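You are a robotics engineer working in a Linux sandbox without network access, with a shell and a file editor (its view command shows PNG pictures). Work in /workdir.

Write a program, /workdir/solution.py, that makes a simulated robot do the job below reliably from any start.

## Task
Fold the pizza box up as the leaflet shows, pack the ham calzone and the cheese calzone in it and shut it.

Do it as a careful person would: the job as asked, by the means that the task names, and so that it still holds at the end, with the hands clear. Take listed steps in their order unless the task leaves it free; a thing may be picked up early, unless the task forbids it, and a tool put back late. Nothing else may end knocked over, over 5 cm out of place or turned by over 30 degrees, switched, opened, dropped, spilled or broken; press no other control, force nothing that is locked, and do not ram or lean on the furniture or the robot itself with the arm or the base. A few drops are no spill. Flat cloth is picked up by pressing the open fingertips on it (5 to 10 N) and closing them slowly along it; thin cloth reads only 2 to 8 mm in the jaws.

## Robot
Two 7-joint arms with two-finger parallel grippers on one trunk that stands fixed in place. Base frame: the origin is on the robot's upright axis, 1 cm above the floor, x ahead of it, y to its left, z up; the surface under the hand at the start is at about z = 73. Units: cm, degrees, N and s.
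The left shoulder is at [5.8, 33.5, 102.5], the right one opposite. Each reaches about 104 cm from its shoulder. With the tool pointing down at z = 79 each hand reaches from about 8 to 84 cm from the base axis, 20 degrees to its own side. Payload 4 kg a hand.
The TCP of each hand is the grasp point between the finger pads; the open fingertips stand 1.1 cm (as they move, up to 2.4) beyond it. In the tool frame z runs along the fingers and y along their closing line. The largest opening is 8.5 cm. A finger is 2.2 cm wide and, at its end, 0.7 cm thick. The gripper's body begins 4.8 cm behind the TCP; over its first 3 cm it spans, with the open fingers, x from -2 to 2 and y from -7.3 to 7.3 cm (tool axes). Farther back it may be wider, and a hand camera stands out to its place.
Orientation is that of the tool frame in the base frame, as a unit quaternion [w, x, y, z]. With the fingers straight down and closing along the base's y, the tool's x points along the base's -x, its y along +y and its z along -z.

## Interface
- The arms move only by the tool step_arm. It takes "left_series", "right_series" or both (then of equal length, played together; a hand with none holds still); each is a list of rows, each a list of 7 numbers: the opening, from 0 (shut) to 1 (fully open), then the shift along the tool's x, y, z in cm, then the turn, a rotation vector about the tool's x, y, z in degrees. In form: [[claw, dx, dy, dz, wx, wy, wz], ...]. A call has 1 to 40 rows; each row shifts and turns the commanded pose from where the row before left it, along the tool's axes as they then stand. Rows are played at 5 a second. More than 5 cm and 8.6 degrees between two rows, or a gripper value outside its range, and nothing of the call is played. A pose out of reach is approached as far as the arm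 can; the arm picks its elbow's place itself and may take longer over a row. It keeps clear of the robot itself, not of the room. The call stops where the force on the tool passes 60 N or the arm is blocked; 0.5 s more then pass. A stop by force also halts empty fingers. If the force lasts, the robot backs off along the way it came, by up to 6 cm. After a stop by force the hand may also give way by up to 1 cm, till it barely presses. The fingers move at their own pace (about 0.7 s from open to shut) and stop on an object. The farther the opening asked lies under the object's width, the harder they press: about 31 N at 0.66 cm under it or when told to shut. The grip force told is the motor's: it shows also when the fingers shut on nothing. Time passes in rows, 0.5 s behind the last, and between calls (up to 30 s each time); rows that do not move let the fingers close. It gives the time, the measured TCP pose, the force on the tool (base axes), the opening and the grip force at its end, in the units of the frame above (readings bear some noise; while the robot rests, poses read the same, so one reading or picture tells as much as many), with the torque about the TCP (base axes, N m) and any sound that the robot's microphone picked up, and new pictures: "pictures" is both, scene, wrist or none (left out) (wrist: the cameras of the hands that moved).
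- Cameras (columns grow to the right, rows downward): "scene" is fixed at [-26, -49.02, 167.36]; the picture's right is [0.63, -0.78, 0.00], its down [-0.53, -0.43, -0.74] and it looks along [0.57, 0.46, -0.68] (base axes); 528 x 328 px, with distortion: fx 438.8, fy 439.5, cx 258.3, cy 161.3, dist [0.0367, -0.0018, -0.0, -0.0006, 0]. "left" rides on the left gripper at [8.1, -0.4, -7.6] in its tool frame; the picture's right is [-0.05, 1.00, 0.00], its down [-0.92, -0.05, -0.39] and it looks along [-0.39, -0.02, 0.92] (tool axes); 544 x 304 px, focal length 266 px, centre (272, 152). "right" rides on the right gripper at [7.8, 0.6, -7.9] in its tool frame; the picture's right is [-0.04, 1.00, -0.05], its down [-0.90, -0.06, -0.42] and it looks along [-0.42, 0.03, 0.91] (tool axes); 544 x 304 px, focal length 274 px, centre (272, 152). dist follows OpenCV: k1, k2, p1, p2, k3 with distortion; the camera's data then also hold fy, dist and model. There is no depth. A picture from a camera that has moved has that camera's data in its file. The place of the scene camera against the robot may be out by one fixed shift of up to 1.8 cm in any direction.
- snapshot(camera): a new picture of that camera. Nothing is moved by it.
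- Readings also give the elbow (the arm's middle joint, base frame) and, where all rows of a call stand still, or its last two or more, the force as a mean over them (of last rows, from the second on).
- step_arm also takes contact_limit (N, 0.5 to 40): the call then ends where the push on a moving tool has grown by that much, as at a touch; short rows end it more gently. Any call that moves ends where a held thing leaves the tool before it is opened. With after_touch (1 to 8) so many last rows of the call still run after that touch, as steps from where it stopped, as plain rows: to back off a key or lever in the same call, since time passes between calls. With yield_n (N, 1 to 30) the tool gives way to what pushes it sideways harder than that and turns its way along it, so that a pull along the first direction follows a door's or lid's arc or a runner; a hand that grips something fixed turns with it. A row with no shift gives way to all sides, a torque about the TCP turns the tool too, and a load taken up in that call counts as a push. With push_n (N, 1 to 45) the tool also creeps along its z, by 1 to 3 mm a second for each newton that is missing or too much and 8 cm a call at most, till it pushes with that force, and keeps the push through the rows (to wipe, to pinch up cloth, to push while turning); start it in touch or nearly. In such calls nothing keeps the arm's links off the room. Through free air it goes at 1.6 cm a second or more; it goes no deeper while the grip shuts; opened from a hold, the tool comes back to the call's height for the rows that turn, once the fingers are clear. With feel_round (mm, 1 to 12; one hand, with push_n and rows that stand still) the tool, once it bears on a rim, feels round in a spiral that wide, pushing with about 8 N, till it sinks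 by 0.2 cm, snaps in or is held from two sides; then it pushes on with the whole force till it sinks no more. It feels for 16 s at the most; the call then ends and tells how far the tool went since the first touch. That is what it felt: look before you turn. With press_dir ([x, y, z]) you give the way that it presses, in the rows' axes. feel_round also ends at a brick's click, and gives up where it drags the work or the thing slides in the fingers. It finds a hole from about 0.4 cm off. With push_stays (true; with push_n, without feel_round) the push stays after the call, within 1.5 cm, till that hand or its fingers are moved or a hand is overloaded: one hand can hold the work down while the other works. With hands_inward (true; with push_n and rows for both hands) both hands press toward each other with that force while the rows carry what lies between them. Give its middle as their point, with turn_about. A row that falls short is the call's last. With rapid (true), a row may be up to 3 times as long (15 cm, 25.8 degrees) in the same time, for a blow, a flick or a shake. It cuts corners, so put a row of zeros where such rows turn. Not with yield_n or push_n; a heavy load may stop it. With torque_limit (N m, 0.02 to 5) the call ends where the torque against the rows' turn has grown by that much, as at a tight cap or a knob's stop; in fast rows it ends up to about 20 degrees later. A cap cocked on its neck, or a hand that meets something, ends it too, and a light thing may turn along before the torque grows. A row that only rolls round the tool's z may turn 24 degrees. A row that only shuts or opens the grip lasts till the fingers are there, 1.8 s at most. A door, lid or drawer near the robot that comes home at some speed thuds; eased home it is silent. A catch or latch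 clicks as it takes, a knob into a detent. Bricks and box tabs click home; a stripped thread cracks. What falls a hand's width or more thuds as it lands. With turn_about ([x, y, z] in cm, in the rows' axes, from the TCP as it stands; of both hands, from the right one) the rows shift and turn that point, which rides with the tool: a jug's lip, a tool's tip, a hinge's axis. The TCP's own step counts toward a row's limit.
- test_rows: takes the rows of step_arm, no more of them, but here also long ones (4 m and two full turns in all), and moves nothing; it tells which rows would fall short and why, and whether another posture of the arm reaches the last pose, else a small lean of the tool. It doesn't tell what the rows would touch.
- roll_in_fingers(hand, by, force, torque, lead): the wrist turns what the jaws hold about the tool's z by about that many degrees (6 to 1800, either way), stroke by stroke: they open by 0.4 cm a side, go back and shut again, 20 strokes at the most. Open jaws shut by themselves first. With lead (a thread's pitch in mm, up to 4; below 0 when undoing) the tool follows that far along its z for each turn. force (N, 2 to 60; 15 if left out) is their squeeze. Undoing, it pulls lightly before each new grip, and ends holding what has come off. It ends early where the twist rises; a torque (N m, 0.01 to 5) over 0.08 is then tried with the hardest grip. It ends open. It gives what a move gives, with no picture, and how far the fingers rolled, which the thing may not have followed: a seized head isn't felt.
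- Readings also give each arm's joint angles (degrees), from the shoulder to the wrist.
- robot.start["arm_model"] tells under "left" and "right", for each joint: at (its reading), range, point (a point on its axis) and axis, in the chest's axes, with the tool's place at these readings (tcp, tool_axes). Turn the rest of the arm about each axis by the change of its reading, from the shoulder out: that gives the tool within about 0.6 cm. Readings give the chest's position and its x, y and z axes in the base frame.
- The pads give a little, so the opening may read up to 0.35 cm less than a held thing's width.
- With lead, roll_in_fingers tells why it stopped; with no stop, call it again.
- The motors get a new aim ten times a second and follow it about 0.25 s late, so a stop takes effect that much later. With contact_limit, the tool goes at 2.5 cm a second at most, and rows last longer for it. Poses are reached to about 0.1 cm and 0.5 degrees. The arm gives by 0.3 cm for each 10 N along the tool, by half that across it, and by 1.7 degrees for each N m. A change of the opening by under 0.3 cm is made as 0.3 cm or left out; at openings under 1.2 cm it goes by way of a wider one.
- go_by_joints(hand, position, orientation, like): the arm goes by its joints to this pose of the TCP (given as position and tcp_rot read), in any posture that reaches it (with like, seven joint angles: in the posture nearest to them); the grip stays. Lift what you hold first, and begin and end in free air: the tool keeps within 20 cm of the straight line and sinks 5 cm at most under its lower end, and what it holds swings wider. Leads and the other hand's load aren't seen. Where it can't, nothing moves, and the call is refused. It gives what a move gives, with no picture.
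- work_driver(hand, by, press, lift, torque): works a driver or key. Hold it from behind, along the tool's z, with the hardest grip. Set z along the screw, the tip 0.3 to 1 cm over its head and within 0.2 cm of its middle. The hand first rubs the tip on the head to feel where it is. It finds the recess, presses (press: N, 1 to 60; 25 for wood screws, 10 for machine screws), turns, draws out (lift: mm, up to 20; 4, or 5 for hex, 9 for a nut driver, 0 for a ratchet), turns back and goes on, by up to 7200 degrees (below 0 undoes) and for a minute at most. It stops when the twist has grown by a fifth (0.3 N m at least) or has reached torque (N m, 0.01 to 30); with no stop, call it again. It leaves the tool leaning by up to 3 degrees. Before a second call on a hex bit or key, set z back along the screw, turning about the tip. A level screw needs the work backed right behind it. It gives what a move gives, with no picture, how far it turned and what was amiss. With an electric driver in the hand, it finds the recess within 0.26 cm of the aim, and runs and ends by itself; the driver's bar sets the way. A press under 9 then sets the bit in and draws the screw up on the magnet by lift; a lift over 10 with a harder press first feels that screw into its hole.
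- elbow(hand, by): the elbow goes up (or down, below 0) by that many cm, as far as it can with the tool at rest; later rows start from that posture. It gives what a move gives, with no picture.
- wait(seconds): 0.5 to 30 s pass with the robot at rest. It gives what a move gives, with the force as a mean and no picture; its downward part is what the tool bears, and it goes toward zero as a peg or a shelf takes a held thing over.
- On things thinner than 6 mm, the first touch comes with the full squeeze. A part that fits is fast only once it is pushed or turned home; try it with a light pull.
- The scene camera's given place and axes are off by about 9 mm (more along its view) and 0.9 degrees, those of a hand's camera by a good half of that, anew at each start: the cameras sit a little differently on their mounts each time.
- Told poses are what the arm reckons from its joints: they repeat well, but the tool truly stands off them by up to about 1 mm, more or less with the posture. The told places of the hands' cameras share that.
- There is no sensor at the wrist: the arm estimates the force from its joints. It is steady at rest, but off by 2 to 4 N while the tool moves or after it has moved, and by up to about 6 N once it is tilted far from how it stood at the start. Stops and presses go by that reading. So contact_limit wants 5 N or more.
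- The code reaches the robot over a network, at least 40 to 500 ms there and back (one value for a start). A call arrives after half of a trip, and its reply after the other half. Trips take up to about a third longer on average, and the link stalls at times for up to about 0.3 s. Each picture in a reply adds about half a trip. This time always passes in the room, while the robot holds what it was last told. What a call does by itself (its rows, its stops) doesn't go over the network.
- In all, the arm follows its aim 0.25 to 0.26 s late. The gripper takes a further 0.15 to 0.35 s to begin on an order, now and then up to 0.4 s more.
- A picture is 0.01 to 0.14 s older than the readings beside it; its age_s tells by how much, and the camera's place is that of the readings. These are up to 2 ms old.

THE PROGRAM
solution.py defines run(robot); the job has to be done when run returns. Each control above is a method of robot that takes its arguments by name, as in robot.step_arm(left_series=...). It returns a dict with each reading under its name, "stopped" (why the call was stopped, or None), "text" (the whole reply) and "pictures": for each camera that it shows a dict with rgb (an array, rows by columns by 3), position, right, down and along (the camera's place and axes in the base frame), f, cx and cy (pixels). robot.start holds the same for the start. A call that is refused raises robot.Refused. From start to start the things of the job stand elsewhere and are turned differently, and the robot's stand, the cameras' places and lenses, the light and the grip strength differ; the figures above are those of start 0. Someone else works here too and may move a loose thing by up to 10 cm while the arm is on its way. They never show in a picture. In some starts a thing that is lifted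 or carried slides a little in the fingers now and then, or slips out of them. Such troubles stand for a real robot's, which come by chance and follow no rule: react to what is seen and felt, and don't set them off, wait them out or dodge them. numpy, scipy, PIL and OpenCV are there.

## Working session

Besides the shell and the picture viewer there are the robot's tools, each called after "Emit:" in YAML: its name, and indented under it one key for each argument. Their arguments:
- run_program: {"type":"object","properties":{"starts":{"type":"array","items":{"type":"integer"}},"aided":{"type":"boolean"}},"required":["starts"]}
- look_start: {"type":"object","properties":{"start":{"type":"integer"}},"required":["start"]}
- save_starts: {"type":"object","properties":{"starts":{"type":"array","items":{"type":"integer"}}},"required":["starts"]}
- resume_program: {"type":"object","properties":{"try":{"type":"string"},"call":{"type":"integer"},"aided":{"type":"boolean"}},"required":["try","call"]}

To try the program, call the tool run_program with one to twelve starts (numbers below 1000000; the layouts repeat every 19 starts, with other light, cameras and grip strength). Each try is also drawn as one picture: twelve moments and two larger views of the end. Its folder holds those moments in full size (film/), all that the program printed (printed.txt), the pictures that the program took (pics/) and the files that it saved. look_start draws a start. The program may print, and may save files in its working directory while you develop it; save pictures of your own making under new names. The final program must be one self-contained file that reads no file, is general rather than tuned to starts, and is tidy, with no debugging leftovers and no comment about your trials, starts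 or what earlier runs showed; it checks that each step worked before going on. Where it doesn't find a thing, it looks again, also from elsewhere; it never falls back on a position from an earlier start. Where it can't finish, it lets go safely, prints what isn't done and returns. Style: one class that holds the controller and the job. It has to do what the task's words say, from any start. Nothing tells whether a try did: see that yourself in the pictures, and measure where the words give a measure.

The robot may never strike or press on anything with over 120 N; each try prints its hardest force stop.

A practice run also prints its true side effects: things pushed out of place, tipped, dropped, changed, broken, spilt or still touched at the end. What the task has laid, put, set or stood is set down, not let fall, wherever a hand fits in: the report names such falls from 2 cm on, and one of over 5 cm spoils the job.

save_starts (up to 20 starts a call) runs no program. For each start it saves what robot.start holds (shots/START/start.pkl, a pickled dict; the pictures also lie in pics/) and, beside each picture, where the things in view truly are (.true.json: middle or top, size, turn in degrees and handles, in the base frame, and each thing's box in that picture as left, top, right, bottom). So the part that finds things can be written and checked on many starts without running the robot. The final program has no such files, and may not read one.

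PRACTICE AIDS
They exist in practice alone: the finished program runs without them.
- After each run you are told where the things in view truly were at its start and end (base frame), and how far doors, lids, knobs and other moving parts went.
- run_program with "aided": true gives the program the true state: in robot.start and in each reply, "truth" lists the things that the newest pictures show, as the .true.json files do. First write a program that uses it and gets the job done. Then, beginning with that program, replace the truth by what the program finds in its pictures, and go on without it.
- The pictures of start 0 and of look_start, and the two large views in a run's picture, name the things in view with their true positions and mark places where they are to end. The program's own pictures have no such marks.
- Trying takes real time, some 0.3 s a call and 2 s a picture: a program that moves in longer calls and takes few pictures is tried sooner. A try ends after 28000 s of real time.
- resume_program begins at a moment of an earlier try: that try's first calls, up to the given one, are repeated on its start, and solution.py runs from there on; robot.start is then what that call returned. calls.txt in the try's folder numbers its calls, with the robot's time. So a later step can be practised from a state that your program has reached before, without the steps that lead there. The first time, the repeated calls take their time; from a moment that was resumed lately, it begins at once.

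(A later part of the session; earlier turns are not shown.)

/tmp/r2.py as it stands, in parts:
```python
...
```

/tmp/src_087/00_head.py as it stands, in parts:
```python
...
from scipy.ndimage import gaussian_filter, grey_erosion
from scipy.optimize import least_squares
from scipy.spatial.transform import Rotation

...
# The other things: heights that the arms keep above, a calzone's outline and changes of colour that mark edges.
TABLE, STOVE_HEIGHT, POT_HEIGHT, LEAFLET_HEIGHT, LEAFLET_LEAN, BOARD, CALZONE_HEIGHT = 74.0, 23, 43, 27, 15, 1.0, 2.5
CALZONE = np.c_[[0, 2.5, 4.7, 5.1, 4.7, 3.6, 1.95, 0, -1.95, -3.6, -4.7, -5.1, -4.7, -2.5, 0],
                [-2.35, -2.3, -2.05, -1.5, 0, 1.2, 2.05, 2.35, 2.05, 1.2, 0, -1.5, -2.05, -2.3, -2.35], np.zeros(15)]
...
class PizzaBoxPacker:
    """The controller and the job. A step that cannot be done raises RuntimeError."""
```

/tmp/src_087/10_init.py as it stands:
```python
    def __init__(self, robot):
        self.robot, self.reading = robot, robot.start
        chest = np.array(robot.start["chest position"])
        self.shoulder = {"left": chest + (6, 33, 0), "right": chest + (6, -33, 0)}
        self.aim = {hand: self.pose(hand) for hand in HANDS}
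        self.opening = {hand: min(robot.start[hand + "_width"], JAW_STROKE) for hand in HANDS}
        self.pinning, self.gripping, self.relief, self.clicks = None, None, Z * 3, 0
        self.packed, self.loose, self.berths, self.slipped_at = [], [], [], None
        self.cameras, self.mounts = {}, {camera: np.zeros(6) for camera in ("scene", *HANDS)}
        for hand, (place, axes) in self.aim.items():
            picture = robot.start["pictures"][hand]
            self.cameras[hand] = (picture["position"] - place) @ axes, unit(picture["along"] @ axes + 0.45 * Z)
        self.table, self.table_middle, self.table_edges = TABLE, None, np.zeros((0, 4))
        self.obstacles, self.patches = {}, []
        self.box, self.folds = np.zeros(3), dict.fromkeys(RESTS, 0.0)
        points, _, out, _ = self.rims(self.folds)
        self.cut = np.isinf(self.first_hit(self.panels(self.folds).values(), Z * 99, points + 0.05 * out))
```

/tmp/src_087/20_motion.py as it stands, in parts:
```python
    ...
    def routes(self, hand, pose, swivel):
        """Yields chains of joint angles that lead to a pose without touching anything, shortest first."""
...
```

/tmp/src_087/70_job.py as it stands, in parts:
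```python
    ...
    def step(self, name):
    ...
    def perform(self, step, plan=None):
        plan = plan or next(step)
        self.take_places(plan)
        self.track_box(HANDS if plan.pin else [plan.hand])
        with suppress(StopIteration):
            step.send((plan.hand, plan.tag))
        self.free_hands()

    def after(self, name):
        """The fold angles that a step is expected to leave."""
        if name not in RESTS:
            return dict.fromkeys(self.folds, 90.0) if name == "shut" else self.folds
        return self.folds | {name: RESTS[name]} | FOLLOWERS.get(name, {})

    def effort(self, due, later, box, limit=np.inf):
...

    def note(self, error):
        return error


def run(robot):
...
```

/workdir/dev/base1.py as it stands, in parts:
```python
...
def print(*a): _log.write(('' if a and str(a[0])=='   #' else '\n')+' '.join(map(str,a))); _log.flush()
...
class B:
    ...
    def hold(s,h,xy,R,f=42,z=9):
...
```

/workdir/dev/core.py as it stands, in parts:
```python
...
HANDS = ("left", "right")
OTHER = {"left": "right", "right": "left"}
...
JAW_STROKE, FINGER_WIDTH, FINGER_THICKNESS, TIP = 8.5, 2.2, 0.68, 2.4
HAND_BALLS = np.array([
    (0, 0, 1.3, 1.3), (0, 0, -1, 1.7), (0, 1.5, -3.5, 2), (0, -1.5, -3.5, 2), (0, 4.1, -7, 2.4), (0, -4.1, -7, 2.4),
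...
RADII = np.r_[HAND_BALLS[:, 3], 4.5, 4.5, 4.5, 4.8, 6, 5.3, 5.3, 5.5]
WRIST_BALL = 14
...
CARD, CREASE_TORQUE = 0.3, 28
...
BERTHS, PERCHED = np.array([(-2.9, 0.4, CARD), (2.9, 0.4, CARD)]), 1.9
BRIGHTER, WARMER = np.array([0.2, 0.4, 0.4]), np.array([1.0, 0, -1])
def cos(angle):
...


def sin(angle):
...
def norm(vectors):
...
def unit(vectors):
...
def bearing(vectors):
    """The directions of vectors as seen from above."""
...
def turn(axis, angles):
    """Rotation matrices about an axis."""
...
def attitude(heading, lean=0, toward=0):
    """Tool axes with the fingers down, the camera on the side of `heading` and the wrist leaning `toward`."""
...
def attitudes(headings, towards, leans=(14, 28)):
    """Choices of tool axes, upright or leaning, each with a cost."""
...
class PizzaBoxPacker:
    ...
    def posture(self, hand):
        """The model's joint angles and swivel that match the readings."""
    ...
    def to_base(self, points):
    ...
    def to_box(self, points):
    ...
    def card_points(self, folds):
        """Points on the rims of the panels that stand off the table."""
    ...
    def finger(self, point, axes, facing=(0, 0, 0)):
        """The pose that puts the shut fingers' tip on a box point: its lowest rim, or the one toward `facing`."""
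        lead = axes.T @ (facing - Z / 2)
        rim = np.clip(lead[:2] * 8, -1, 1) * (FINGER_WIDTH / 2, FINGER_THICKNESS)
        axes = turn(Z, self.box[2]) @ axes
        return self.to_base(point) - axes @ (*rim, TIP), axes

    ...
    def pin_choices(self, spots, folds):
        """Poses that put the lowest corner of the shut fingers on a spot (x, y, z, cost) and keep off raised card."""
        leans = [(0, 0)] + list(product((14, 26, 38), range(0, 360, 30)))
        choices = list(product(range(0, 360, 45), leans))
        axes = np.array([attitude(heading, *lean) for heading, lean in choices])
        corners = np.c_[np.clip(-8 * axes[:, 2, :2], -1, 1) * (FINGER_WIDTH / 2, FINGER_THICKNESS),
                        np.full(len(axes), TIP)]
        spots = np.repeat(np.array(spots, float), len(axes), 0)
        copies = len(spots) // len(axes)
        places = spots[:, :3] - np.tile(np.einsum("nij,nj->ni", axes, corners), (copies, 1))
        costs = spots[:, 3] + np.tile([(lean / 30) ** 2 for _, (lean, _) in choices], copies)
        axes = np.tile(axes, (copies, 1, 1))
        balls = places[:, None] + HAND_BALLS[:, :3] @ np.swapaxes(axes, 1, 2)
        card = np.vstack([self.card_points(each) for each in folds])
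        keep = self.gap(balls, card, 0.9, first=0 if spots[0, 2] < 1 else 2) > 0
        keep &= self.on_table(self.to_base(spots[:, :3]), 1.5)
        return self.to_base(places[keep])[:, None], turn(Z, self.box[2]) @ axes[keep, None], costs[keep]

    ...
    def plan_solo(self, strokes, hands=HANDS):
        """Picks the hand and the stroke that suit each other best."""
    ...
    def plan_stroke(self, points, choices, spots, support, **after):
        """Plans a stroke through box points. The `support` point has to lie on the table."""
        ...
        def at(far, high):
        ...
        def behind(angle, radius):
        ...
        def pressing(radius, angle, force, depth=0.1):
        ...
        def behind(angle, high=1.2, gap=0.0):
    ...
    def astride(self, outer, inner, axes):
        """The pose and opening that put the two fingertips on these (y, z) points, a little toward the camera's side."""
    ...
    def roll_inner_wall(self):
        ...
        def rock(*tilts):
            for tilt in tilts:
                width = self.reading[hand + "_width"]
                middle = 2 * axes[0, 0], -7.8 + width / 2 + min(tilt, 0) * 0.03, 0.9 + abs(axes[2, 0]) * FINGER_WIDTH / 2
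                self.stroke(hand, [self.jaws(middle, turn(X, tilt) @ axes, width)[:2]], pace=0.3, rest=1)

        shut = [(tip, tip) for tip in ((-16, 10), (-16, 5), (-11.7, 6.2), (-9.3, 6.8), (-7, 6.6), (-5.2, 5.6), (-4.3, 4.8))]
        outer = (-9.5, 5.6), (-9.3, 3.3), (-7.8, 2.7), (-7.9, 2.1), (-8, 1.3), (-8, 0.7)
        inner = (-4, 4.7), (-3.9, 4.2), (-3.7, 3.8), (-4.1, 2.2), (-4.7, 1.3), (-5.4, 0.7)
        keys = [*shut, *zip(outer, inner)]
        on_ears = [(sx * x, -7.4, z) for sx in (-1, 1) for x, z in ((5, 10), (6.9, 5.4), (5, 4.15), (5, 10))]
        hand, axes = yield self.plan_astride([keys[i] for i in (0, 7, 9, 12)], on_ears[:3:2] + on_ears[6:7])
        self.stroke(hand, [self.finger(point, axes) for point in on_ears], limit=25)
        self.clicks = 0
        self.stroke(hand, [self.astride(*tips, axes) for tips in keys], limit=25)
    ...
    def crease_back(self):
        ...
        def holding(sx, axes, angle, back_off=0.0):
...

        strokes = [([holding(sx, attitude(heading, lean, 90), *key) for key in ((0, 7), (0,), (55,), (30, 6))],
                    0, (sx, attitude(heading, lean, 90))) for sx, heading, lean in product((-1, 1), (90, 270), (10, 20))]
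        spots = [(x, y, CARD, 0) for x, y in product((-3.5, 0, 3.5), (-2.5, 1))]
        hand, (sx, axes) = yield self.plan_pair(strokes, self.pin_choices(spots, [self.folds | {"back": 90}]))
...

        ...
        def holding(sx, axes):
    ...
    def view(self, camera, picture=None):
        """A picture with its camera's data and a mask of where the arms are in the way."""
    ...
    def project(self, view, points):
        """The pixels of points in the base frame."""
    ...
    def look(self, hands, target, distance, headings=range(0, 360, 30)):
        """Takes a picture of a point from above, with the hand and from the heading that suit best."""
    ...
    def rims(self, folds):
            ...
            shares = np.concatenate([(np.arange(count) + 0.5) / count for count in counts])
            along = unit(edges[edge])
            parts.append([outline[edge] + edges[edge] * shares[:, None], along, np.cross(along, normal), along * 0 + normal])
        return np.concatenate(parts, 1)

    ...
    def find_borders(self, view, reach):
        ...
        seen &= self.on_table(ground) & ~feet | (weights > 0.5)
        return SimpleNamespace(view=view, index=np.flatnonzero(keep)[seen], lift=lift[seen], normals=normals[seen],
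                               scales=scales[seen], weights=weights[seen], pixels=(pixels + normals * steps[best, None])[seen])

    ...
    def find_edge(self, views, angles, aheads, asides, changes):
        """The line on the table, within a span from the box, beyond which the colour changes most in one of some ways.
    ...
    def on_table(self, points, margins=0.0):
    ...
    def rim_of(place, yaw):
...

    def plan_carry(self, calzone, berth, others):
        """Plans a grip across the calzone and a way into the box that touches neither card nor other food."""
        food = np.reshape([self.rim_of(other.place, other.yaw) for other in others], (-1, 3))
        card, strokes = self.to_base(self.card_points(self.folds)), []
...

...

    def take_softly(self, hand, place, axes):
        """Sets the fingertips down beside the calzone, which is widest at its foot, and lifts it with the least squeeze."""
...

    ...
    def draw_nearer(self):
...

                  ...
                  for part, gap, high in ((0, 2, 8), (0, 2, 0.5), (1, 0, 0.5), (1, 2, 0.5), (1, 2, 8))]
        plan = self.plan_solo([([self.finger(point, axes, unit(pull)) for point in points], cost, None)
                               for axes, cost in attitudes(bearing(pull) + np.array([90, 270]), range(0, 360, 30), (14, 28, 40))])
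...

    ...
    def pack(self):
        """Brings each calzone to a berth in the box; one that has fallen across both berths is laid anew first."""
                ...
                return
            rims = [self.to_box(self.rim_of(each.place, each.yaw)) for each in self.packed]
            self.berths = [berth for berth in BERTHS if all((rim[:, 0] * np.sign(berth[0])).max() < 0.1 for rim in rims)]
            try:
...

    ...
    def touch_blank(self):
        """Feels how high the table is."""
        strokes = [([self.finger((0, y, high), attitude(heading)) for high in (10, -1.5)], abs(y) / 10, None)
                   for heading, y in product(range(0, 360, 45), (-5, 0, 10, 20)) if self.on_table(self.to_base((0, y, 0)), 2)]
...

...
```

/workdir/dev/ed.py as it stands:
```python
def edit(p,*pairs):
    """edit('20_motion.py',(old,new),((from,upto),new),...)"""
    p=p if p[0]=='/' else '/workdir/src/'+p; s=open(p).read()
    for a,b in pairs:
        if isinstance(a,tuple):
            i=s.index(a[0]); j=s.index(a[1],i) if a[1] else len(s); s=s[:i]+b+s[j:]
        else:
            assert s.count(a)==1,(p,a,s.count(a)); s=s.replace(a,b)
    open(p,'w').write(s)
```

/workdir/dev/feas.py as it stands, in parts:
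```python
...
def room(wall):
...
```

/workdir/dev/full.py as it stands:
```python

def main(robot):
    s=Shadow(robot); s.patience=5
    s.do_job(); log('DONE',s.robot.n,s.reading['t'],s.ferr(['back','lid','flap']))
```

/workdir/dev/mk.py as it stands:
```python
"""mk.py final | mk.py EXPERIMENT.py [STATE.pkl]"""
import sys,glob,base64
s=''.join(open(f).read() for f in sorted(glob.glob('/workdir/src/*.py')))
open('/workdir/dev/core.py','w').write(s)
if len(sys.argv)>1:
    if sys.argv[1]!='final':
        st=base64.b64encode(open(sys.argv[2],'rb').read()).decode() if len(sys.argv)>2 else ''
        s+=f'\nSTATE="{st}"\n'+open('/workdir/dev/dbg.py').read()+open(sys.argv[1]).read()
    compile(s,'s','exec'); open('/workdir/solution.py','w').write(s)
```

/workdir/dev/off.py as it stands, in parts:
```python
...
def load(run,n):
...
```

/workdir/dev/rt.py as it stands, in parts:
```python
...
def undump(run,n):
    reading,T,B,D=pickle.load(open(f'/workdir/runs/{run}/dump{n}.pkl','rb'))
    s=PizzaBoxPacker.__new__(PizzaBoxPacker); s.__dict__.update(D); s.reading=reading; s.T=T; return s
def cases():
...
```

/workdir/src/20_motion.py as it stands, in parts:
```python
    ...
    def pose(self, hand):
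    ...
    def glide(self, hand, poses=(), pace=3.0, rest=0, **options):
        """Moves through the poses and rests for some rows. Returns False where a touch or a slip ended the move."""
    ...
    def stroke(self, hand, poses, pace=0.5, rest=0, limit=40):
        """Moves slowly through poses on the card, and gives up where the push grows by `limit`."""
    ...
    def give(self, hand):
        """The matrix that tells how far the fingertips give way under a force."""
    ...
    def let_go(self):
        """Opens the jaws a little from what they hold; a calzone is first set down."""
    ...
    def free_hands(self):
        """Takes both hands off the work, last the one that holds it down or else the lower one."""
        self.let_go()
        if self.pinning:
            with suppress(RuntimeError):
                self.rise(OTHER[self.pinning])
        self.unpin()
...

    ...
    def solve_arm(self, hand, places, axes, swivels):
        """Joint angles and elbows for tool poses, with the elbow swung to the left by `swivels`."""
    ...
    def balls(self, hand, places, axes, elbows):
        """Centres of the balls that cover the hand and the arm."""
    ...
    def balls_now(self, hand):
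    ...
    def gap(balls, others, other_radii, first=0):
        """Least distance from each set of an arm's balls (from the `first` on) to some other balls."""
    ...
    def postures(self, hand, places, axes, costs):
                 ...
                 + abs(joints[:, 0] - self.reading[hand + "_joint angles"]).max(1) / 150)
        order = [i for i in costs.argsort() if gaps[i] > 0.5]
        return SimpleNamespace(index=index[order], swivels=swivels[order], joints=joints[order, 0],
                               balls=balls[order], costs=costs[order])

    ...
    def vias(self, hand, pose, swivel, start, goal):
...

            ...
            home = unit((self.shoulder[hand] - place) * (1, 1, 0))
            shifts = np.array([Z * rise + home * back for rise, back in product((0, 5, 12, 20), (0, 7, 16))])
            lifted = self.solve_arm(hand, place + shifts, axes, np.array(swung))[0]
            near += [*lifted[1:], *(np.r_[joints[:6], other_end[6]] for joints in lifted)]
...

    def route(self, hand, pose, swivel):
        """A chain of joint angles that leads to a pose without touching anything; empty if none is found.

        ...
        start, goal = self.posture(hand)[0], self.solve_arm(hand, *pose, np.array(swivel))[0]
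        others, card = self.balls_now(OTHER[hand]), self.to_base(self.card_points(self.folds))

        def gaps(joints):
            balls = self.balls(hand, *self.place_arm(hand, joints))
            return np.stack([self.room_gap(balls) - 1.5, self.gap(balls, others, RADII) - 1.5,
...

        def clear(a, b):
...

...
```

```bash
cd /workdir && grep -hE "shut_lid +[lr]" runs/08[4-7]_*/log.txt | awk '{print $3,$4}' | tr '\n' ';'; cat > /tmp/e2.py <<'EOF'
from ed import edit
edit('20_motion.py',
 ('''            shifts = np.array([Z * rise + home * back for rise, back in product((0, 5, 12, 20), (0, 7, 16))])
''','''            sideways = [0, home * 7, *turn(Z, np.arange(0, 360, 60)) @ home * 16]
            shifts = np.array([Z * rise + aside for rise, aside in product((0, 5, 12, 20), sideways)])
'''),
 ('''        others, card = self.balls_now(OTHER[hand]), self.to_base(self.card_points(self.folds))

        def gaps(joints):''','''        others, card = self.balls_now(OTHER[hand]), self.to_base(self.card_points(self.folds))
        self.sought[hand] = goal

        def gaps(joints):'''),
 ('''        order = [i for i in costs.argsort() if gaps[i] > 0.5]
''','''        for sought in self.shunned:
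            costs += 2 * (abs(joints[:, 0] - sought[hand]).max(1) < 30)
        order = [i for i in costs.argsort() if gaps[i] > 0.5]
'''))
edit('10_init.py',('''        self.packed, self.loose,''','''        self.sought, self.shunned = dict.fromkeys(HANDS, np.inf), []
        self.packed, self.loose,'''))
edit('70_job.py',
 ('''        self.let_go()
        self.glide(hand, way[-1:], pace=1)
''','''        self.let_go()
        self.glide(hand, way[-1:], pace=1)
        self.shunned.clear()
'''),
 ('''            step.send((plan.hand, plan.tag))
        self.free_hands()
''','''            step.send((plan.hand, plan.tag))
        self.free_hands()
        self.shunned.clear()

    def note(self, error):
        """Marks the postures that led to an error, so that the next try prefers others. Returns the error."""
        self.shunned.append(dict(self.sought))
        return error
'''),
 ('''
    def note(self, error):
        return error
''',''))
EOF
dev/py /tmp/e2.py && python3 dev/mk.py && sed -i 's/s.__dict__.update(D); s.reading=reading; s.T=T; return s/s.sought={}; s.shunned=[]; s.__dict__.update(D); s.reading=reading; s.T=T; return s/' dev/rt.py && sed -i 's/s=PizzaBoxPacker.__new__(PizzaBoxPacker); s.__dict__.update(D)/s=PizzaBoxPacker.__new__(PizzaBoxPacker); s.sought={}; s.shunned=[]; s.__dict__.update(D)/' dev/off.py && dev/py /tmp/r2.py
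```

```text
l c2.0;l c2.0;r c3.6;l c2.4;l c1.1;l c3.0;r c3.5;l c2.8;r c3.4;r c3.4;l c5.5;l c9.6;r c9.9;r c3.5;r c3.2;l c2.4;l c1.3;l c1.0;l c1.0;l c1.0;l c1.0;l c3.5;l c1.5;l c1.9;l c5.1;l c2.3;l c2.6;l c3.3;l c3.2;l c3.6;l c1.6;l c2.5;l c1.4;l c2.2;l c3.5;l c1.5;l c2.8;r c3.5;l c2.2;l c5.8;l c5.7;l c5.7;l c5.7;l c5.6;l c4.7;l c5.2;l c2.1;121 right 3 1.0s [ 38.  -41.1 117.1] [array([ 38. , -17. , 117.1]), array([ 30. ,  -9. , 107.1]), array([56.1,  4.3, 83.5])] other [43.2 21.9 75.7]
121 right 3 0.9s [ 38.  -41.1 117.2] [array([ 38. , -17. , 117.1]), array([ 30. ,  -9. , 107.1]), array([56.1,  4.3, 83.5])] other [43.2 21.9 75.7]
114 left 2 0.0s [62.  17.  96.9] [array([ 50.5,   5.9, 101.9]), array([ 34.2, -11.6,  85.4])] other [ 30. -57. 107.]
114 right 5 1.4s [ 30. -57. 107.] [array([ 25.9, -72.5, 112. ]), array([ 41.4, -68.3, 119. ]), array([ 38., -25., 117.]), array([30., -1., 97.]), array([ 34.3, -11.8,  85.4])] other [ 54.   1. 107.]
124 right 0 15.1s [22.  -9.  97.6] [] other [49.9  1.  84.7]
124 right 0 14.8s [22.  -9.  97.6] [] other [49.9  1.2 84.8]
124 right 0 14.8s [22.  -9.  97.6] [] other [49.8  1.  84.7]
```

```bash
cd /workdir && cat > /tmp/e3.py <<'EOF'
from ed import edit
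edit('20_motion.py',
 ('''            sideways = [0, home * 7, *turn(Z, np.arange(0, 360, 60)) @ home * 16]
            shifts = np.array([Z * rise + aside for rise, aside in product((0, 5, 12, 20), sideways)])
''','''            shifts = np.array([Z * rise + home * back for rise, back in product((0, 5, 12, 20), (0, 7, 16))])
'''))
EOF
dev/py /tmp/e3.py && python3 dev/mk.py && cat > /tmp/r4.py <<'EOF'
from rt import *
s=undump('087_start124',414); R=s.reading; s.sought=dict.fromkeys(HANDS,np.inf)
for i in range(4):
    s.reading=R; g=s.step('shut'); fo=dict(s.folds); s.folds=fo|{'back':46,'lid':26}; p=next(g); b=g.gi_frame.f_locals['backing']; s.folds=fo
    h=p.hand; s.sought[h]=s.solve_arm(h,*p.poses[0][:2],np.array(p.swivel))[0]
    place,axes=p.poses[1][:2]; J,E=s.solve_arm(h,place,axes,np.array(float(p.swivel)))
    s.reading=R|{h+'_position':place,h+'_tcp_rot':np.roll(Rotation.from_matrix(axes).as_quat(),1),h+'_elbow':E,h+'_joint angles':J}
    w=s.route(OTHER[h],(b.pose[0]+turn(Z,s.box[2])@Y*2+Z*7.6,b.pose[1]),b.swivel)
    print(h,round(p.cost,1),b.swivel,b.pose[1][:,2],len(w)); s.note(None)
EOF
dev/py /tmp/r4.py
```

```text
left 5.8 45 [ 0.4 -0.3 -0.9] 0
left 9.7 15 [ 0.4 -0.3 -0.9] 0
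left 9.8 45 [ 0.4 -0.3 -0.9] 0
left 13.7 15 [ 0.4 -0.3 -0.9] 0
```

```bash
cd /workdir && cat > /tmp/r5.py <<'EOF'
import glob,pickle,time,core087
from core import *
np.set_printoptions(precision=1,suppress=True,linewidth=200)
def mk(C,f):
    reading,T,B,D=pickle.load(open(f,'rb')); s=C.__new__(C); s.sought={}; s.shunned=[]; s.__dict__.update(D); s.reading=reading; return s
L=lambda st,w:abs(np.diff(np.vstack([st,*w]),axis=0)).max(1).sum()
out=[]
for r in sorted(glob.glob('/workdir/runs/087_*')):
    F=sorted(glob.glob(r+'/view*.pkl'),key=lambda f:int(f.split('view')[-1][:-4]))
    for a,b in list(zip(F,F[1:]))[4::2]:
        s=mk(PizzaBoxPacker,b); o=mk(core087.PizzaBoxPacker,b); p=mk(PizzaBoxPacker,a)
        for h in HANDS:
            if norm(s.pose(h)[0]-p.pose(h)[0])<3: continue
            pose,sw=s.pose(h),s.posture(h)[1]; R=s.reading
            s.reading=o.reading=R|{k:v for k,v in p.reading.items() if k.startswith(h)}
            t=time.time(); w=s.route(h,pose,sw); t=time.time()-t; w0=next(o.routes(h,pose,sw),None); st=s.posture(h)[0]
            out.append((len(w),L(st,w) if w else 0,0 if w0 is None else len(w0),0 if w0 is None else L(st,w0),t))
            s.reading=o.reading=R
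out=np.array(out); print(len(out),'fail new',(out[:,0]==0).sum(),'old',(out[:,2]==0).sum(),'new only',((out[:,0]==0)&(out[:,2]>0)).sum(),'max t',out[:,4].max())
k=(out[:,0]>0)&(out[:,2]>0); print(out[k].mean(0)); d=out[k][:,1]-out[k][:,3]; print(np.sort(d)[-12:],np.sort(d)[:6])
EOF
time dev/py /tmp/r5.py
```

```text
599 fail new 79 old 82 new only 0 max t 11.176685571670532
[ 1.1 44.9  1.1 45.   0. ]
[0. 0. 0. 0. 0. 0. 0. 0. 0. 0. 0. 0.] [-23.4  -1.9   0.    0.    0.    0. ]
real	0m47.337s
user	0m44.759s
sys	0m2.474s
```

```bash
cd /workdir && cat src/60_room.py; awk 'length>120{c++} END{print c" lines over 120"}' dev/core.py; python3 -m pyflakes dev/core.py 2>&1 | head; python3 - <<'EOF'
import re,ast
s=open('/workdir/dev/core.py').read(); t=ast.parse(s)
names=[n.id for a in t.body if isinstance(a,ast.Assign) for tg in a.targets for n in ast.walk(tg) if isinstance(n,ast.Name)]+[n.name for n in ast.walk(t) if isinstance(n,ast.FunctionDef)]+[a.asname or a.name for n in t.body if isinstance(n,(ast.Import,ast.ImportFrom)) for a in n.names]
print([n for n in names if len(re.findall(r'\b'+n+r'\b',s))<2])
print([a for a in set(re.findall(r'self\.(\w+)',s)) if len(re.findall(r'\b'+a+r'\b',s))<2])
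EOF
```

```text
    # ---- Seeing the room and the food ----

    def grid(self, origin, angle, aheads, asides, high=0.0):
        """Points over the table, in rows that lie one behind the other in the direction of `angle`."""
        points = np.stack(np.meshgrid(aheads, asides, self.table + high, indexing="ij"), -1)[:, :, 0]
        return points @ turn(Z, -angle) + (*origin[:2], 0)

    def colours(self, view, grid, hide_box=False):
        """The logarithms of the colours at a grid of points; NaN where they are not seen."""
        image = view.colour.copy()
        for outline in self.panels(self.folds).values() if hide_box else ():
            corners = [np.int32(self.project(view, self.to_base(outline)))]
            cv2.polylines(cv2.fillPoly(image, corners, [np.nan] * 3), corners, True, [np.nan] * 3, 8)
        return self.sample(view, image, self.project(view, grid))

    def find_edge(self, views, angles, aheads, asides, changes):
        """The line on the table, within a span from the box, beyond which the colour changes most in one of some ways.

        Returns the direction across it and the plane whose normal points back from it to the box.
        """
        best, aheads = (-np.inf,), np.arange(*aheads, 0.25)
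        for angle in angles:
            grid = self.grid(self.box, angle, aheads, np.arange(*asides))
            colours = np.hstack([self.colours(view, grid, hide_box=True) for view in views])
            colours[np.tile(self.distance(grid, "food") < 1, len(views))] = np.nan
            rises = np.nansum(np.clip((colours[4:] - colours[:-4]) @ np.transpose(changes), -0.3, 0.3), 1).max(1)
            best = max(best, (rises.max(), angle, aheads[rises.argmax() + 2]))
        strength, angle, far = best
        if strength < 2:
            raise RuntimeError("the room round the box cannot be made out")
        return angle, -np.array([cos(angle), sin(angle), 0, far + self.box[:2] @ (cos(angle), sin(angle))])

    def find_wall(self, views):
        return self.find_edge(views, np.arange(65, 115, 0.5), (8, 60), (-40, 20), [BRIGHTER])

    def find_room(self, views):
        """Finds the wall on the left, the stove on the right, the table's front edge and the leaflet at its back."""
        left, wall = self.find_wall(views)
        to_wall = self.box[:2] @ wall[:2] - wall[3]
        self.obstacles = {"wall": np.array([wall])}
        _, stove = self.find_edge(views, [left - 180], (55 - to_wall, 85 - to_wall), (-10, 35), [-BRIGHTER])
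        to_stove = self.box[:2] @ stove[:2] - stove[3]
        _, front = self.find_edge(views, [left + 90], (4, 30), (-to_wall, to_stove), [-BRIGHTER, 2 * WARMER])
        self.table_edges = np.array([wall, stove, front])
        self.obstacles["stove"] = np.array([stove, -front + (0, 0, 0, 3), (*Z, self.table + STOVE_HEIGHT)])
        self.obstacles["pots"] = np.array([stove - (0, 0, 0, 3), -front - (0, 0, 0, 25), (*Z, self.table + POT_HEIGHT)])
        self.find_food(views)
        ahead, foot = self.find_edge(views, np.arange(-115, -65) + left, (12, 55), (3 - to_stove, to_wall - 3), [BRIGHTER])
        face = turn(Z, ahead) @ (-cos(LEAFLET_LEAN), 0, sin(LEAFLET_LEAN))
        self.obstacles["leaflet"] = np.array([(*face, face @ (foot[:3] * foot[3] + Z * self.table)),
                                              (*Z, self.table + LEAFLET_HEIGHT)])

    def on_table(self, points, margins=0.0):
        return (points @ self.table_edges[:, :3].T > self.table_edges[:, 3] + margins).all(-1)

    def warmth(self, view, grid, hide_box=False):
        """By how much each point of a grid is more golden than the table and the card, and how many times brighter."""
        around = self.grid(self.box, 0, np.arange(-70.0, 70), np.arange(-70.0, 70))
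        table, colours = self.colours(view, around, hide_box)[self.on_table(around)], self.colours(view, grid, hide_box)
        return (colours @ WARMER - np.nanpercentile(table @ WARMER, 20),
                np.exp(colours @ BRIGHTER - np.nanmedian(table @ BRIGHTER)))

    def find_food(self, views):
        """Finds the golden patches on the table, which are the board and the calzones, and makes obstacles of them."""
        grid = self.grid(self.box, 0, np.arange(-45, 45, 0.4), np.arange(-70, 60, 0.4), BOARD)
        warmth, brightness = np.stack([self.warmth(view, grid, hide_box=True) for view in views], 1)
        warmth *= np.clip(brightness - 0.3, 1, 2)
        golden = ((warmth > 0.3).sum(0) > (warmth < 0.3).sum(0)) & (abs(self.to_box(grid)[..., :2]).max(-1) > HALF)
        golden = cv2.morphologyEx(np.uint8(golden & self.on_table(grid, (1.5, 0, 0.5))), cv2.MORPH_OPEN, np.ones((6, 6)))
        self.obstacles = {name: planes for name, planes in self.obstacles.items() if "food" not in name}
        self.patches = []
        for contour in cv2.findContours(golden, cv2.RETR_EXTERNAL, cv2.CHAIN_APPROX_SIMPLE)[0]:
            middle, size, angle = cv2.minAreaRect(np.float32(grid[contour[:, 0, 1], contour[:, 0, 0], :2]))
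            normals = turn(Z, angle + np.arange(0, 360, 90)) @ X
            sides = np.c_[normals, normals[:, :2] @ middle + np.tile(size, 2) / 2]
            name = f"food {len(self.patches)}" + (" on the board" if np.prod(size) > 150 else "")
            self.obstacles[name] = np.vstack([sides, (*Z, self.table + BOARD + CALZONE_HEIGHT)])
            self.patches.append(np.array([*middle, self.table + BOARD]))

    def find_calzones(self, view, middle, reach, slope=np.eye(3), least=0.5):
        """The calzones that a picture shows on a plane round a place, by their half-moon outline."""
        steps = np.arange(-reach - 6, reach + 6, 0.12)
        grid = middle + self.grid((0, 0), 0, steps, steps, 0.6 - self.table) @ slope.T
        ahead, aside = np.gradient(self.colours(view, grid) @ np.c_[BRIGHTER, 2 * WARMER], 0.12, axis=(0, 1))
        *edges, power = (gaussian_filter(part.sum(-1), 1) for part in
                         (ahead ** 2 - aside ** 2, 2 * ahead * aside, ahead ** 2 + aside ** 2))
        edges = turn(Z, np.arange(0, 360, 10))[:, :2, 0] @ np.stack(edges, 1) / (power[:, None] + 0.16)
        edges = np.float32(np.nan_to_num(edges, nan=0.25))
        outline = along_line(CALZONE, 0.6)[:-1]
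        tangents = np.roll(outline, -1, 0) - np.roll(outline, 1, 0)
        normals = bearing(tangents) + 90
        size, yaws, scores = len(steps) - 100, np.arange(0, 360, 3), []
        for yaw in yaws:
            cells = np.int32(outline @ turn(Z, -yaw) / 0.12 + 50.5)
            fits = [edges[i:i + size, round(normal / 5) % 36, j:j + size] for (i, j, _), normal in zip(cells, normals + yaw)]
            arcs = np.array([arc.mean(0) for arc in np.array_split(fits, 7)])
            scores.append((arcs.mean(0) + arcs.min(0)) / 2)
        grid, found = grid[50:-50, 50:-50], []
        scores = np.array(scores) * cv2.erode(np.uint8(~(self.warmth(view, grid)[0] < 0.3)), np.ones((19, 19)))
        while scores.max() > least:
            k, i, j = np.unravel_index(scores.argmax(), scores.shape)
            found.append(SimpleNamespace(place=grid[i, j] - slope[:, 2] * 0.6, yaw=yaws[k], score=scores.max()))
            scores *= norm(grid - grid[i, j]) > 4
        return found

    def find_perched(self, view, spot):
        """The calzones near a spot that lie across the top of a wall rather than flat below it."""
        x, y, _ = self.to_box(spot)
        out = np.sign(x) * X if abs(x) > -y else -Y
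        found = self.find_calzones(view, self.to_base((x, y, BOARD / 2)), 10)
        for slope in turn(turn(Z, self.box[2] + 90) @ out, np.arange(-26, 27, 13)):
            found += self.find_calzones(view, self.to_base(np.where(out, out * HALF, (x, y, WALL + CARD))), 5, slope)
        return [each for each in found if each.place[2] > self.table + PERCHED
                and all(other.score <= each.score or norm((other.place - each.place)[:2]) > 4 for other in found)]
36 lines over 120
python3.13: No module named pyflakes
['run', '__init__', 'least_squares']
[]
```

```bash
cd /workdir && cat > /tmp/e4.py <<'EOF'
from ed import edit
edit('00_head.py',('from scipy.optimize import least_squares\n',''),
 ('''TABLE, STOVE_HEIGHT, POT_HEIGHT, LEAFLET_HEIGHT, LEAFLET_LEAN, BOARD, CALZONE_HEIGHT = 74.0, 23, 43, 27, 15, 1.0, 2.5
''','''TABLE, STOVE_HEIGHT, POT_HEIGHT, LEAFLET_HEIGHT, LEAFLET_LEAN = 74.0, 23, 43, 27, 15
BOARD, CALZONE_HEIGHT = 1.0, 2.5
'''),
 ('raises RuntimeError."""\n\n','raises RuntimeError."""\n'))
EOF
dev/py /tmp/e4.py; awk 'length>120{print FILENAME":"FNR":"length": "$0}' src/*.py | cut -c5-
```

```text
20_motion.py:40:122:                 if "as much as was asked" in stop or "left the tool" in stop or "blocked" in stop and "push_n" in options:
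20_motion.py:208:122:         """Joint angles and elbows along strokes (..., key poses, ...): the elbow swings so that the joints move least."""
20_motion.py:238:123:         """Least distance from each set of an arm's balls to the room. The fingers may touch the table and food to pack."""
30_box.py:113:122:         arms = self.gap(hold.balls[alive, 0], arm.reshape(-1, 3), np.tile(RADII[WRIST_BALL:], len(arm)), first=WRIST_BALL)
40_fold.py:40:132:             self.stroke(hand, [at(length + 0.7, 0.8), at(length + 0.7, -depth), pressing(length, 0, max(force, 16), depth)], rest=1)
40_fold.py:47:123:             self.stroke(hand, [pressing(reach, angle, force) for angle in range(0, 41 if reach < flat - 0.25 else 61, 10)])
40_fold.py:86:122:         hand, axes = yield self.plan_stroke(keys, attitudes(range(0, 360, 90), range(0, 360, 90), [14]), spots, (0, 0, 0))
40_fold.py:89:125:             along, facing = np.array([-sx * sin(angle), sy * cos(angle), 0]), np.array([sx * cos(angle), sy * sin(angle), 0])
40_fold.py:90:125:             gap += CARD / 2 + abs(facing @ axes)[:2] @ (FINGER_WIDTH / 2, FINGER_THICKNESS) + 3 * max(facing @ axes[:, 2], 0)
40_fold.py:101:121:         """The pose and opening that put the two fingertips on these (y, z) points, a little toward the camera's side."""
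40_fold.py:108:126:         strokes = [([self.finger(point, axes) for point in points] + [self.astride(*tips, axes) for tips in keys], cost, axes)
40_fold.py:140:121:                 middle = 2 * axes[0, 0], -7.8 + width / 2 + min(tilt, 0) * 0.03, 0.9 + abs(axes[2, 0]) * FINGER_WIDTH / 2
40_fold.py:143:124:         shut = [(tip, tip) for tip in ((-16, 10), (-16, 5), (-11.7, 6.2), (-9.3, 6.8), (-7, 6.6), (-5.2, 5.6), (-4.3, 4.8))]
40_fold.py:167:127:         self.glide(hand, [(top + shift, top_axes) for shift in (Z * 2.5, 0, self.give(hand) @ Z * -36)], 0.4, contact_limit=38)
40_fold.py:187:121:                     0, (sx, attitude(heading, lean, 90))) for sx, heading, lean in product((-1, 1), (90, 270), (10, 20))]
40_fold.py:209:121:         self.glide(hand, [behind(axes, a, np.interp(a, (20, 60), (3.5, 2))) for a in range(20, 141, 5)], pace=1, rest=10)
40_fold.py:213:122:         """Leads the lid down with the rear jaw while the front jaw bends the flap in and the other hand backs the box."""
40_fold.py:223:122:         stops = [([self.finger(point, turn(X, -3) @ axes, -Y) for point in ((0, 7.4, 3.4), (0, 9.4, 11))], cost / 2, None)
50_see.py:25:122:                     ring = centre + radius * turn(unit(ray), np.arange(0, 360, 30)) @ unit(np.cross(ray, view.axes[:, 0]))
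50_see.py:84:125:             parts.append([outline[edge] + edges[edge] * shares[:, None], along, np.cross(along, normal), along * 0 + normal])
50_see.py:133:125:         pixels, beside, ahead = (self.project(view, self.to_base(points + lift + step * 0.1)) for step in (0, across, along))
50_see.py:149:127:                                scales=scales[seen], weights=weights[seen], pixels=(pixels + normals * steps[best, None])[seen])
50_see.py:215:126:         """Keeps the best of the fits from some guessed poses, each with the steps judged. Returns its share of rims found."""
60_room.py:49:123:         ahead, foot = self.find_edge(views, np.arange(-115, -65) + left, (12, 55), (3 - to_stove, to_wall - 3), [BRIGHTER])
60_room.py:70:121:         golden = cv2.morphologyEx(np.uint8(golden & self.on_table(grid, (1.5, 0, 0.5))), cv2.MORPH_OPEN, np.ones((6, 6)))
60_room.py:96:125:             fits = [edges[i:i + size, round(normal / 5) % 36, j:j + size] for (i, j, _), normal in zip(cells, normals + yaw)]
70_job.py:29:132:             if min(self.gap(balls, np.vstack([card, food + Z * 2]), 0.6, first=2).min(), norm(swept[:, None] - card).min() - 1) > 0:
70_job.py:43:122:         return min((self.plan_carry(calzone, berth, [other for other in self.packed + self.loose if other is not calzone])
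70_job.py:47:124:         """Sets the fingertips down beside the calzone, which is widest at its foot, and lifts it with the least squeeze."""
70_job.py:86:128:         """Draws the nearest calzone over the board with a finger if it lies too far off to be taken. Returns whether it did."""
70_job.py:100:130:                                for axes, cost in attitudes(bearing(pull) + np.array([90, 270]), range(0, 360, 30), (14, 28, 40))])
70_job.py:137:121:             self.berths = [berth for berth in BERTHS if all((rim[:, 0] * np.sign(berth[0])).max() < 0.1 for rim in rims)]
70_job.py:164:128:         views += [self.look(["left"], self.to_base((0, 6, 0)), 36, (-30, 0)), self.look(["right"], self.to_base((0, 6, 0)), 36)]
70_job.py:173:126:                    for heading, y in product(range(0, 360, 45), (-5, 0, 10, 20)) if self.on_table(self.to_base((0, y, 0)), 2)]
70_job.py:236:130:         ranks = tolls + np.maximum(reach - 60, 0) / 4 + np.maximum(5 - clearances, 0) / 2 + 12 * (~self.on_table(points)).mean(-1)
70_job.py:247:124:         """Slides the box to a better place if a step that is due would be awkward where it lies. Returns whether it did."""
```

```bash
cd /workdir && cat > /tmp/e5.py <<'EOF'
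from ed import edit
edit('20_motion.py',
 ('''                if "as much as was asked" in stop or "left the tool" in stop or "blocked" in stop and "push_n" in options:
''','''                touched = "as much as was asked" in stop or "blocked" in stop and "push_n" in options
                if touched or "left the tool" in stop:
'''),
 ('''(..., key poses, ...): the elbow swings so that the joints move least."""''','''(..., key poses, ...); the elbow swings to spare the joints."""'''),
 ('''"""Least distance from each set of an arm's balls to the room. The fingers may touch the table and food to pack."""''',
  '''"""Least distance from each set of an arm's balls to the room. Fingers may touch the table and loose food."""'''))
edit('30_box.py',
 ('''        arms = self.gap(hold.balls[alive, 0], arm.reshape(-1, 3), np.tile(RADII[WRIST_BALL:], len(arm)), first=WRIST_BALL)
''','''        arms = self.gap(hold.balls[alive, 0], arm.reshape(-1, 3), np.tile(RADII[WRIST_BALL:], len(arm)), WRIST_BALL)
'''))
edit('40_fold.py',
 ('''            self.stroke(hand, [at(length + 0.7, 0.8), at(length + 0.7, -depth), pressing(length, 0, max(force, 16), depth)], rest=1)
''','''            beside = [at(length + 0.7, high) for high in (0.8, -depth)]
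            self.stroke(hand, [*beside, pressing(length, 0, max(force, 16), depth)], rest=1)
'''),
 ('''            self.stroke(hand, [pressing(reach, angle, force) for angle in range(0, 41 if reach < flat - 0.25 else 61, 10)])
            if reach < flat - 0.25:
''','''            below = reach < flat - 0.25
            self.stroke(hand, [pressing(reach, angle, force) for angle in range(0, 41 if below else 61, 10)])
            if below:
'''),
 ('''        hand, axes = yield self.plan_stroke(keys, attitudes(range(0, 360, 90), range(0, 360, 90), [14]), spots, (0, 0, 0))
''','''        choices = attitudes(range(0, 360, 90), range(0, 360, 90), [14])
        hand, axes = yield self.plan_stroke(keys, choices, spots, (0, 0, 0))
'''),
 ('''            along, facing = np.array([-sx * sin(angle), sy * cos(angle), 0]), np.array([sx * cos(angle), sy * sin(angle), 0])
            gap += CARD / 2 + abs(facing @ axes)[:2] @ (FINGER_WIDTH / 2, FINGER_THICKNESS) + 3 * max(facing @ axes[:, 2], 0)
''','''            facing, along, _ = turn(Z, -angle) * (sx, sy, 1)
            gap += CARD / 2 + abs(facing @ axes)[:2] @ TIP_CORNER + 3 * max(facing @ axes[:, 2], 0)
'''),
 ('''"""The pose and opening that put the two fingertips on these (y, z) points, a little toward the camera's side."""''',
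  '''"""The pose and opening that put the fingertips on two (y, z) points, a little toward the camera's side."""'''),
 ('''        strokes = [([self.finger(point, axes) for point in points] + [self.astride(*tips, axes) for tips in keys], cost, axes)
                   for heading in (0, 180) for axes, cost in attitudes([heading], [heading], (12, 24))]
''','''        strokes = [([self.finger(point, axes) for point in points] + [self.astride(*tips, axes) for tips in keys],
                    cost, axes) for heading in (0, 180) for axes, cost in attitudes([heading], [heading], (12, 24))]
'''),
 ('''                width = self.reading[hand + "_width"]
                middle = 2 * axes[0, 0], -7.8 + width / 2 + min(tilt, 0) * 0.03, 0.9 + abs(axes[2, 0]) * FINGER_WIDTH / 2
''','''                width, high = self.reading[hand + "_width"], 0.9 + abs(axes[2, 0]) * FINGER_WIDTH / 2
                middle = 2 * axes[0, 0], -7.8 + width / 2 + min(tilt, 0) * 0.03, high
'''),
 ('''        shut = [(tip, tip) for tip in ((-16, 10), (-16, 5), (-11.7, 6.2), (-9.3, 6.8), (-7, 6.6), (-5.2, 5.6), (-4.3, 4.8))]
''','''        shut = (-16, 10), (-16, 5), (-11.7, 6.2), (-9.3, 6.8), (-7, 6.6), (-5.2, 5.6), (-4.3, 4.8)
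'''),
 ('keys = [*shut, *zip(outer, inner)]','keys = list(zip(shut + outer, shut + inner))'),
 ('''        self.glide(hand, [(top + shift, top_axes) for shift in (Z * 2.5, 0, self.give(hand) @ Z * -36)], 0.4, contact_limit=38)
''','''        press = [(top + shift, top_axes) for shift in (Z * 2.5, 0, self.give(hand) @ Z * -36)]
        self.glide(hand, press, pace=0.4, contact_limit=38)
'''),
 ('''        strokes = [([holding(sx, attitude(heading, lean, 90), *key) for key in ((0, 7), (0,), (55,), (30, 6))],
                    0, (sx, attitude(heading, lean, 90))) for sx, heading, lean in product((-1, 1), (90, 270), (10, 20))]
''','''        grips = [(sx, attitude(heading, lean, 90)) for sx, heading, lean in product((-1, 1), (90, 270), (10, 20))]
        strokes = [([holding(*grip, *key) for key in ((0, 7), (0,), (55,), (30, 6))], 0, grip) for grip in grips]
'''),
 ('''        self.glide(hand, [behind(axes, a, np.interp(a, (20, 60), (3.5, 2))) for a in range(20, 141, 5)], pace=1, rest=10)
        self.glide(hand, [*(behind(axes, a, 2) for a in range(130, 50, -10)), behind(axes, 55, -6)], pace=1.5)
''','''        push = [behind(axes, angle, np.interp(angle, (20, 60), (3.5, 2))) for angle in range(20, 141, 5)]
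        self.glide(hand, push, pace=1, rest=10)
        self.glide(hand, [*(behind(axes, angle, 2) for angle in range(130, 50, -10)), behind(axes, 55, -6)], pace=1.5)
'''),
 ('''"""Leads the lid down with the rear jaw while the front jaw bends the flap in and the other hand backs the box."""''',
  '''"""The rear jaw leads the lid down, the front jaw bends the flap in and the other hand backs the box."""'''),
 ('''((0, 7.4, 3.4), (0, 9.4, 11))], cost / 2, None)
                 for axes''','''((0, 7.4, 3.4), (0, 9.4, 11))],
                  cost / 2, None) for axes'''))
edit('00_head.py',('''HAND_BALLS = np''','''TIP_CORNER = FINGER_WIDTH / 2, FINGER_THICKNESS
HAND_BALLS = np'''))
edit('30_box.py',('np.clip(lead[:2] * 8, -1, 1) * (FINGER_WIDTH / 2, FINGER_THICKNESS)','np.clip(lead[:2] * 8, -1, 1) * TIP_CORNER'),
 ('''-1, 1) * (FINGER_WIDTH / 2, FINGER_THICKNESS),
                        np.full''','''-1, 1) * TIP_CORNER, np.full'''))
edit('50_see.py',
 ('''                    ring = centre + radius * turn(unit(ray), np.arange(0, 360, 30)) @ unit(np.cross(ray, view.axes[:, 0]))
                    cv2.fillPoly(view.clear, [np.int32(self.project(view, ring))], 0)
''','''                    ring = turn(unit(ray), np.arange(0, 360, 30)) @ unit(np.cross(ray, view.axes[:, 0]))
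                    cv2.fillPoly(view.clear, [np.int32(self.project(view, centre + radius * ring))], 0)
'''),
 ('''            along = unit(edges[edge])
            parts.append([outline[edge] + edges[edge] * shares[:, None], along, np.cross(along, normal), along * 0 + normal])
''','''            points, along = outline[edge] + edges[edge] * shares[:, None], unit(edges[edge])
            parts.append([points, along, np.cross(along, normal), along * 0 + normal])
'''),
 ('''        pixels, beside, ahead = (self.project(view, self.to_base(points + lift + step * 0.1)) for step in (0, across, along))
''','''        pixels, beside, ahead = (self.project(view, self.to_base(points + lift + step * 0.1))
                                 for step in (0, across, along))
'''),
 ('''        return SimpleNamespace(view=view, index''','''        pixels = pixels + normals * steps[best, None]
        return SimpleNamespace(view=view, index'''),
 ('pixels=(pixels + normals * steps[best, None])[seen])','pixels=pixels[seen])'),
 ('''"""Keeps the best of the fits from some guessed poses, each with the steps judged. Returns its share of rims found."""''',
  '''"""Keeps the best fit from some guessed poses, each with the steps judged. Returns its share of rims found."""'''))
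edit('60_room.py',
 ('''        ahead, foot = self.find_edge(views, np.arange(-115, -65) + left, (12, 55), (3 - to_stove, to_wall - 3), [BRIGHTER])
''','''        between = 3 - to_stove, to_wall - 3
        ahead, foot = self.find_edge(views, np.arange(-115, -65) + left, (12, 55), between, [BRIGHTER])
'''),
 ('''        golden = cv2.morphologyEx(np.uint8(golden & self.on_table(grid, (1.5, 0, 0.5))), cv2.MORPH_OPEN, np.ones((6, 6)))
''','''        golden &= self.on_table(grid, (1.5, 0, 0.5))
        golden = cv2.morphologyEx(np.uint8(golden), cv2.MORPH_OPEN, np.ones((6, 6)))
'''),
 ('''j:j + size] for (i, j, _), normal''','''j:j + size]
                    for (i, j, _), normal'''))
edit('70_job.py',
 ('''            if min(self.gap(balls, np.vstack([card, food + Z * 2]), 0.6, first=2).min(), norm(swept[:, None] - card).min() - 1) > 0:
''','''            hand_gap = self.gap(balls, np.vstack([card, food + Z * 2]), 0.6, first=2).min()
            if hand_gap > 0 and norm(swept[:, None] - card).min() > 1:
'''),
 ('''    def plan_carry(self, calzone, berth, others):''','''    def plan_carry(self, calzone, berth):'''),
 ('''        food = np.reshape([self.rim_of(other''','''        others = [other for other in self.packed + self.loose if other is not calzone]
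        food = np.reshape([self.rim_of(other'''),
 (('''        return min((self.plan_carry(calzone, berth, [other''','''    def take_softly'''),
  '''        return min((self.plan_carry(*pair) for pair in product(self.loose, self.berths or BERTHS)), key=rank)

'''),
 ('''"""Sets the fingertips down beside the calzone, which is widest at its foot, and lifts it with the least squeeze."""''',
  '''"""Takes the calzone at its foot, where it is widest, with the least squeeze that lifts it."""'''),
 ('''"""Draws the nearest calzone over the board with a finger if it lies too far off to be taken. Returns whether it did."""''',
  '''"""Draws a calzone over the board with a finger if it lies too far off to be taken. Returns whether it did."""'''),
 ('''        plan = self.plan_solo([([self.finger(point, axes, unit(pull))''','''        choices = attitudes(bearing(pull) + np.array([90, 270]), range(0, 360, 30), (14, 28, 40))
        plan = self.plan_solo([([self.finger(point, axes, unit(pull))'''),
 ('''for axes, cost in attitudes(bearing(pull) + np.array([90, 270]), range(0, 360, 30), (14, 28, 40))])''','for axes, cost in choices])'),
 ('''            rims = [self.to_box(self.rim_of(each.place, each.yaw)) for each in self.packed]
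''','''            spans = [self.to_box(self.rim_of(each.place, each.yaw))[:, 0] for each in self.packed]
'''),
 ('(rim[:, 0] * np.sign(berth[0])).max() < 0.1 for rim in rims)]','max(xs * np.sign(berth[0])) < 0.1 for xs in spans)]'),
 ('''        views += [self.look(["left"], self.to_base((0, 6, 0)), 36, (-30, 0)), self.look(["right"], self.to_base((0, 6, 0)), 36)]
''','''        middle = self.to_base(6 * Y)
        views += [self.look(["left"], middle, 36, (-30, 0)), self.look(["right"], middle, 36)]
'''),
 ('''        strokes = [([self.finger((0, y, high), attitude(heading))''','''        spots = [y for y in (-5, 0, 10, 20) if self.on_table(self.to_base(y * Y), 2)]
        strokes = [([self.finger((0, y, high), attitude(heading))'''),
 ('''(-5, 0, 10, 20)) if self.on_table(self.to_base((0, y, 0)), 2)]''','spots)]'),
 (''' + 12 * (~self.on_table(points)).mean(-1)
''','''
        ranks += 12 * (~self.on_table(points)).mean(-1)
'''),
 ('''"""Slides the box to a better place if a step that is due would be awkward where it lies. Returns whether it did."""''',
  '''"""Slides the box elsewhere if a step that is due would be awkward where it lies. Returns whether it did."""'''))
EOF
dev/py /tmp/e5.py && python3 dev/mk.py; awk 'length>120{print FILENAME":"FNR":"length": "$0}' src/*.py | cut -c5-; cat > /tmp/t.py <<'EOF'
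from core import *
for sx,sy,a in ((1,1,30),(-1,1,-60),(1,-1,155.)):
    facing,along,_=turn(Z,-a)*(sx,sy,1)
    print(np.allclose(along,[-sx*sin(a),sy*cos(a),0]),np.allclose(facing,[sx*cos(a),sy*sin(a),0]))
EOF
dev/py /tmp/t.py; head -c 600 dev/fake.py
```

```text
True True
True True
True True
"""A kinematic stand-in for the robot."""
from off import *
class Fake:
    class Refused(Exception): pass
    def __init__(s,j): s.j=j; j.robot=s; j.reading=dict(j.reading); s.moves=[]
    def put(s,h,place,axes,sw=None,joints=None):
        j=s.j; r=j.reading
        if joints is None: joints,e=j.solve_arm(h,place,axes,np.array(float(sw)))
        else: e=j.place_arm(h,np.array(joints))[2]
        r[h+'_position']=place; r[h+'_tcp_rot']=np.roll(Rotation.from_matrix(axes).as_quat(),1); r[h+'_joint angles']=joints; r[h+'_elbow']=e; r[h+'_width']=0; r['stopped']=None
        j.aim[h]=j.pose(h);
```

```bash
cd /workdir && python3 dev/mk.py dev/full.py && cp -r src /tmp/src_088
```

```text
(no output)
```

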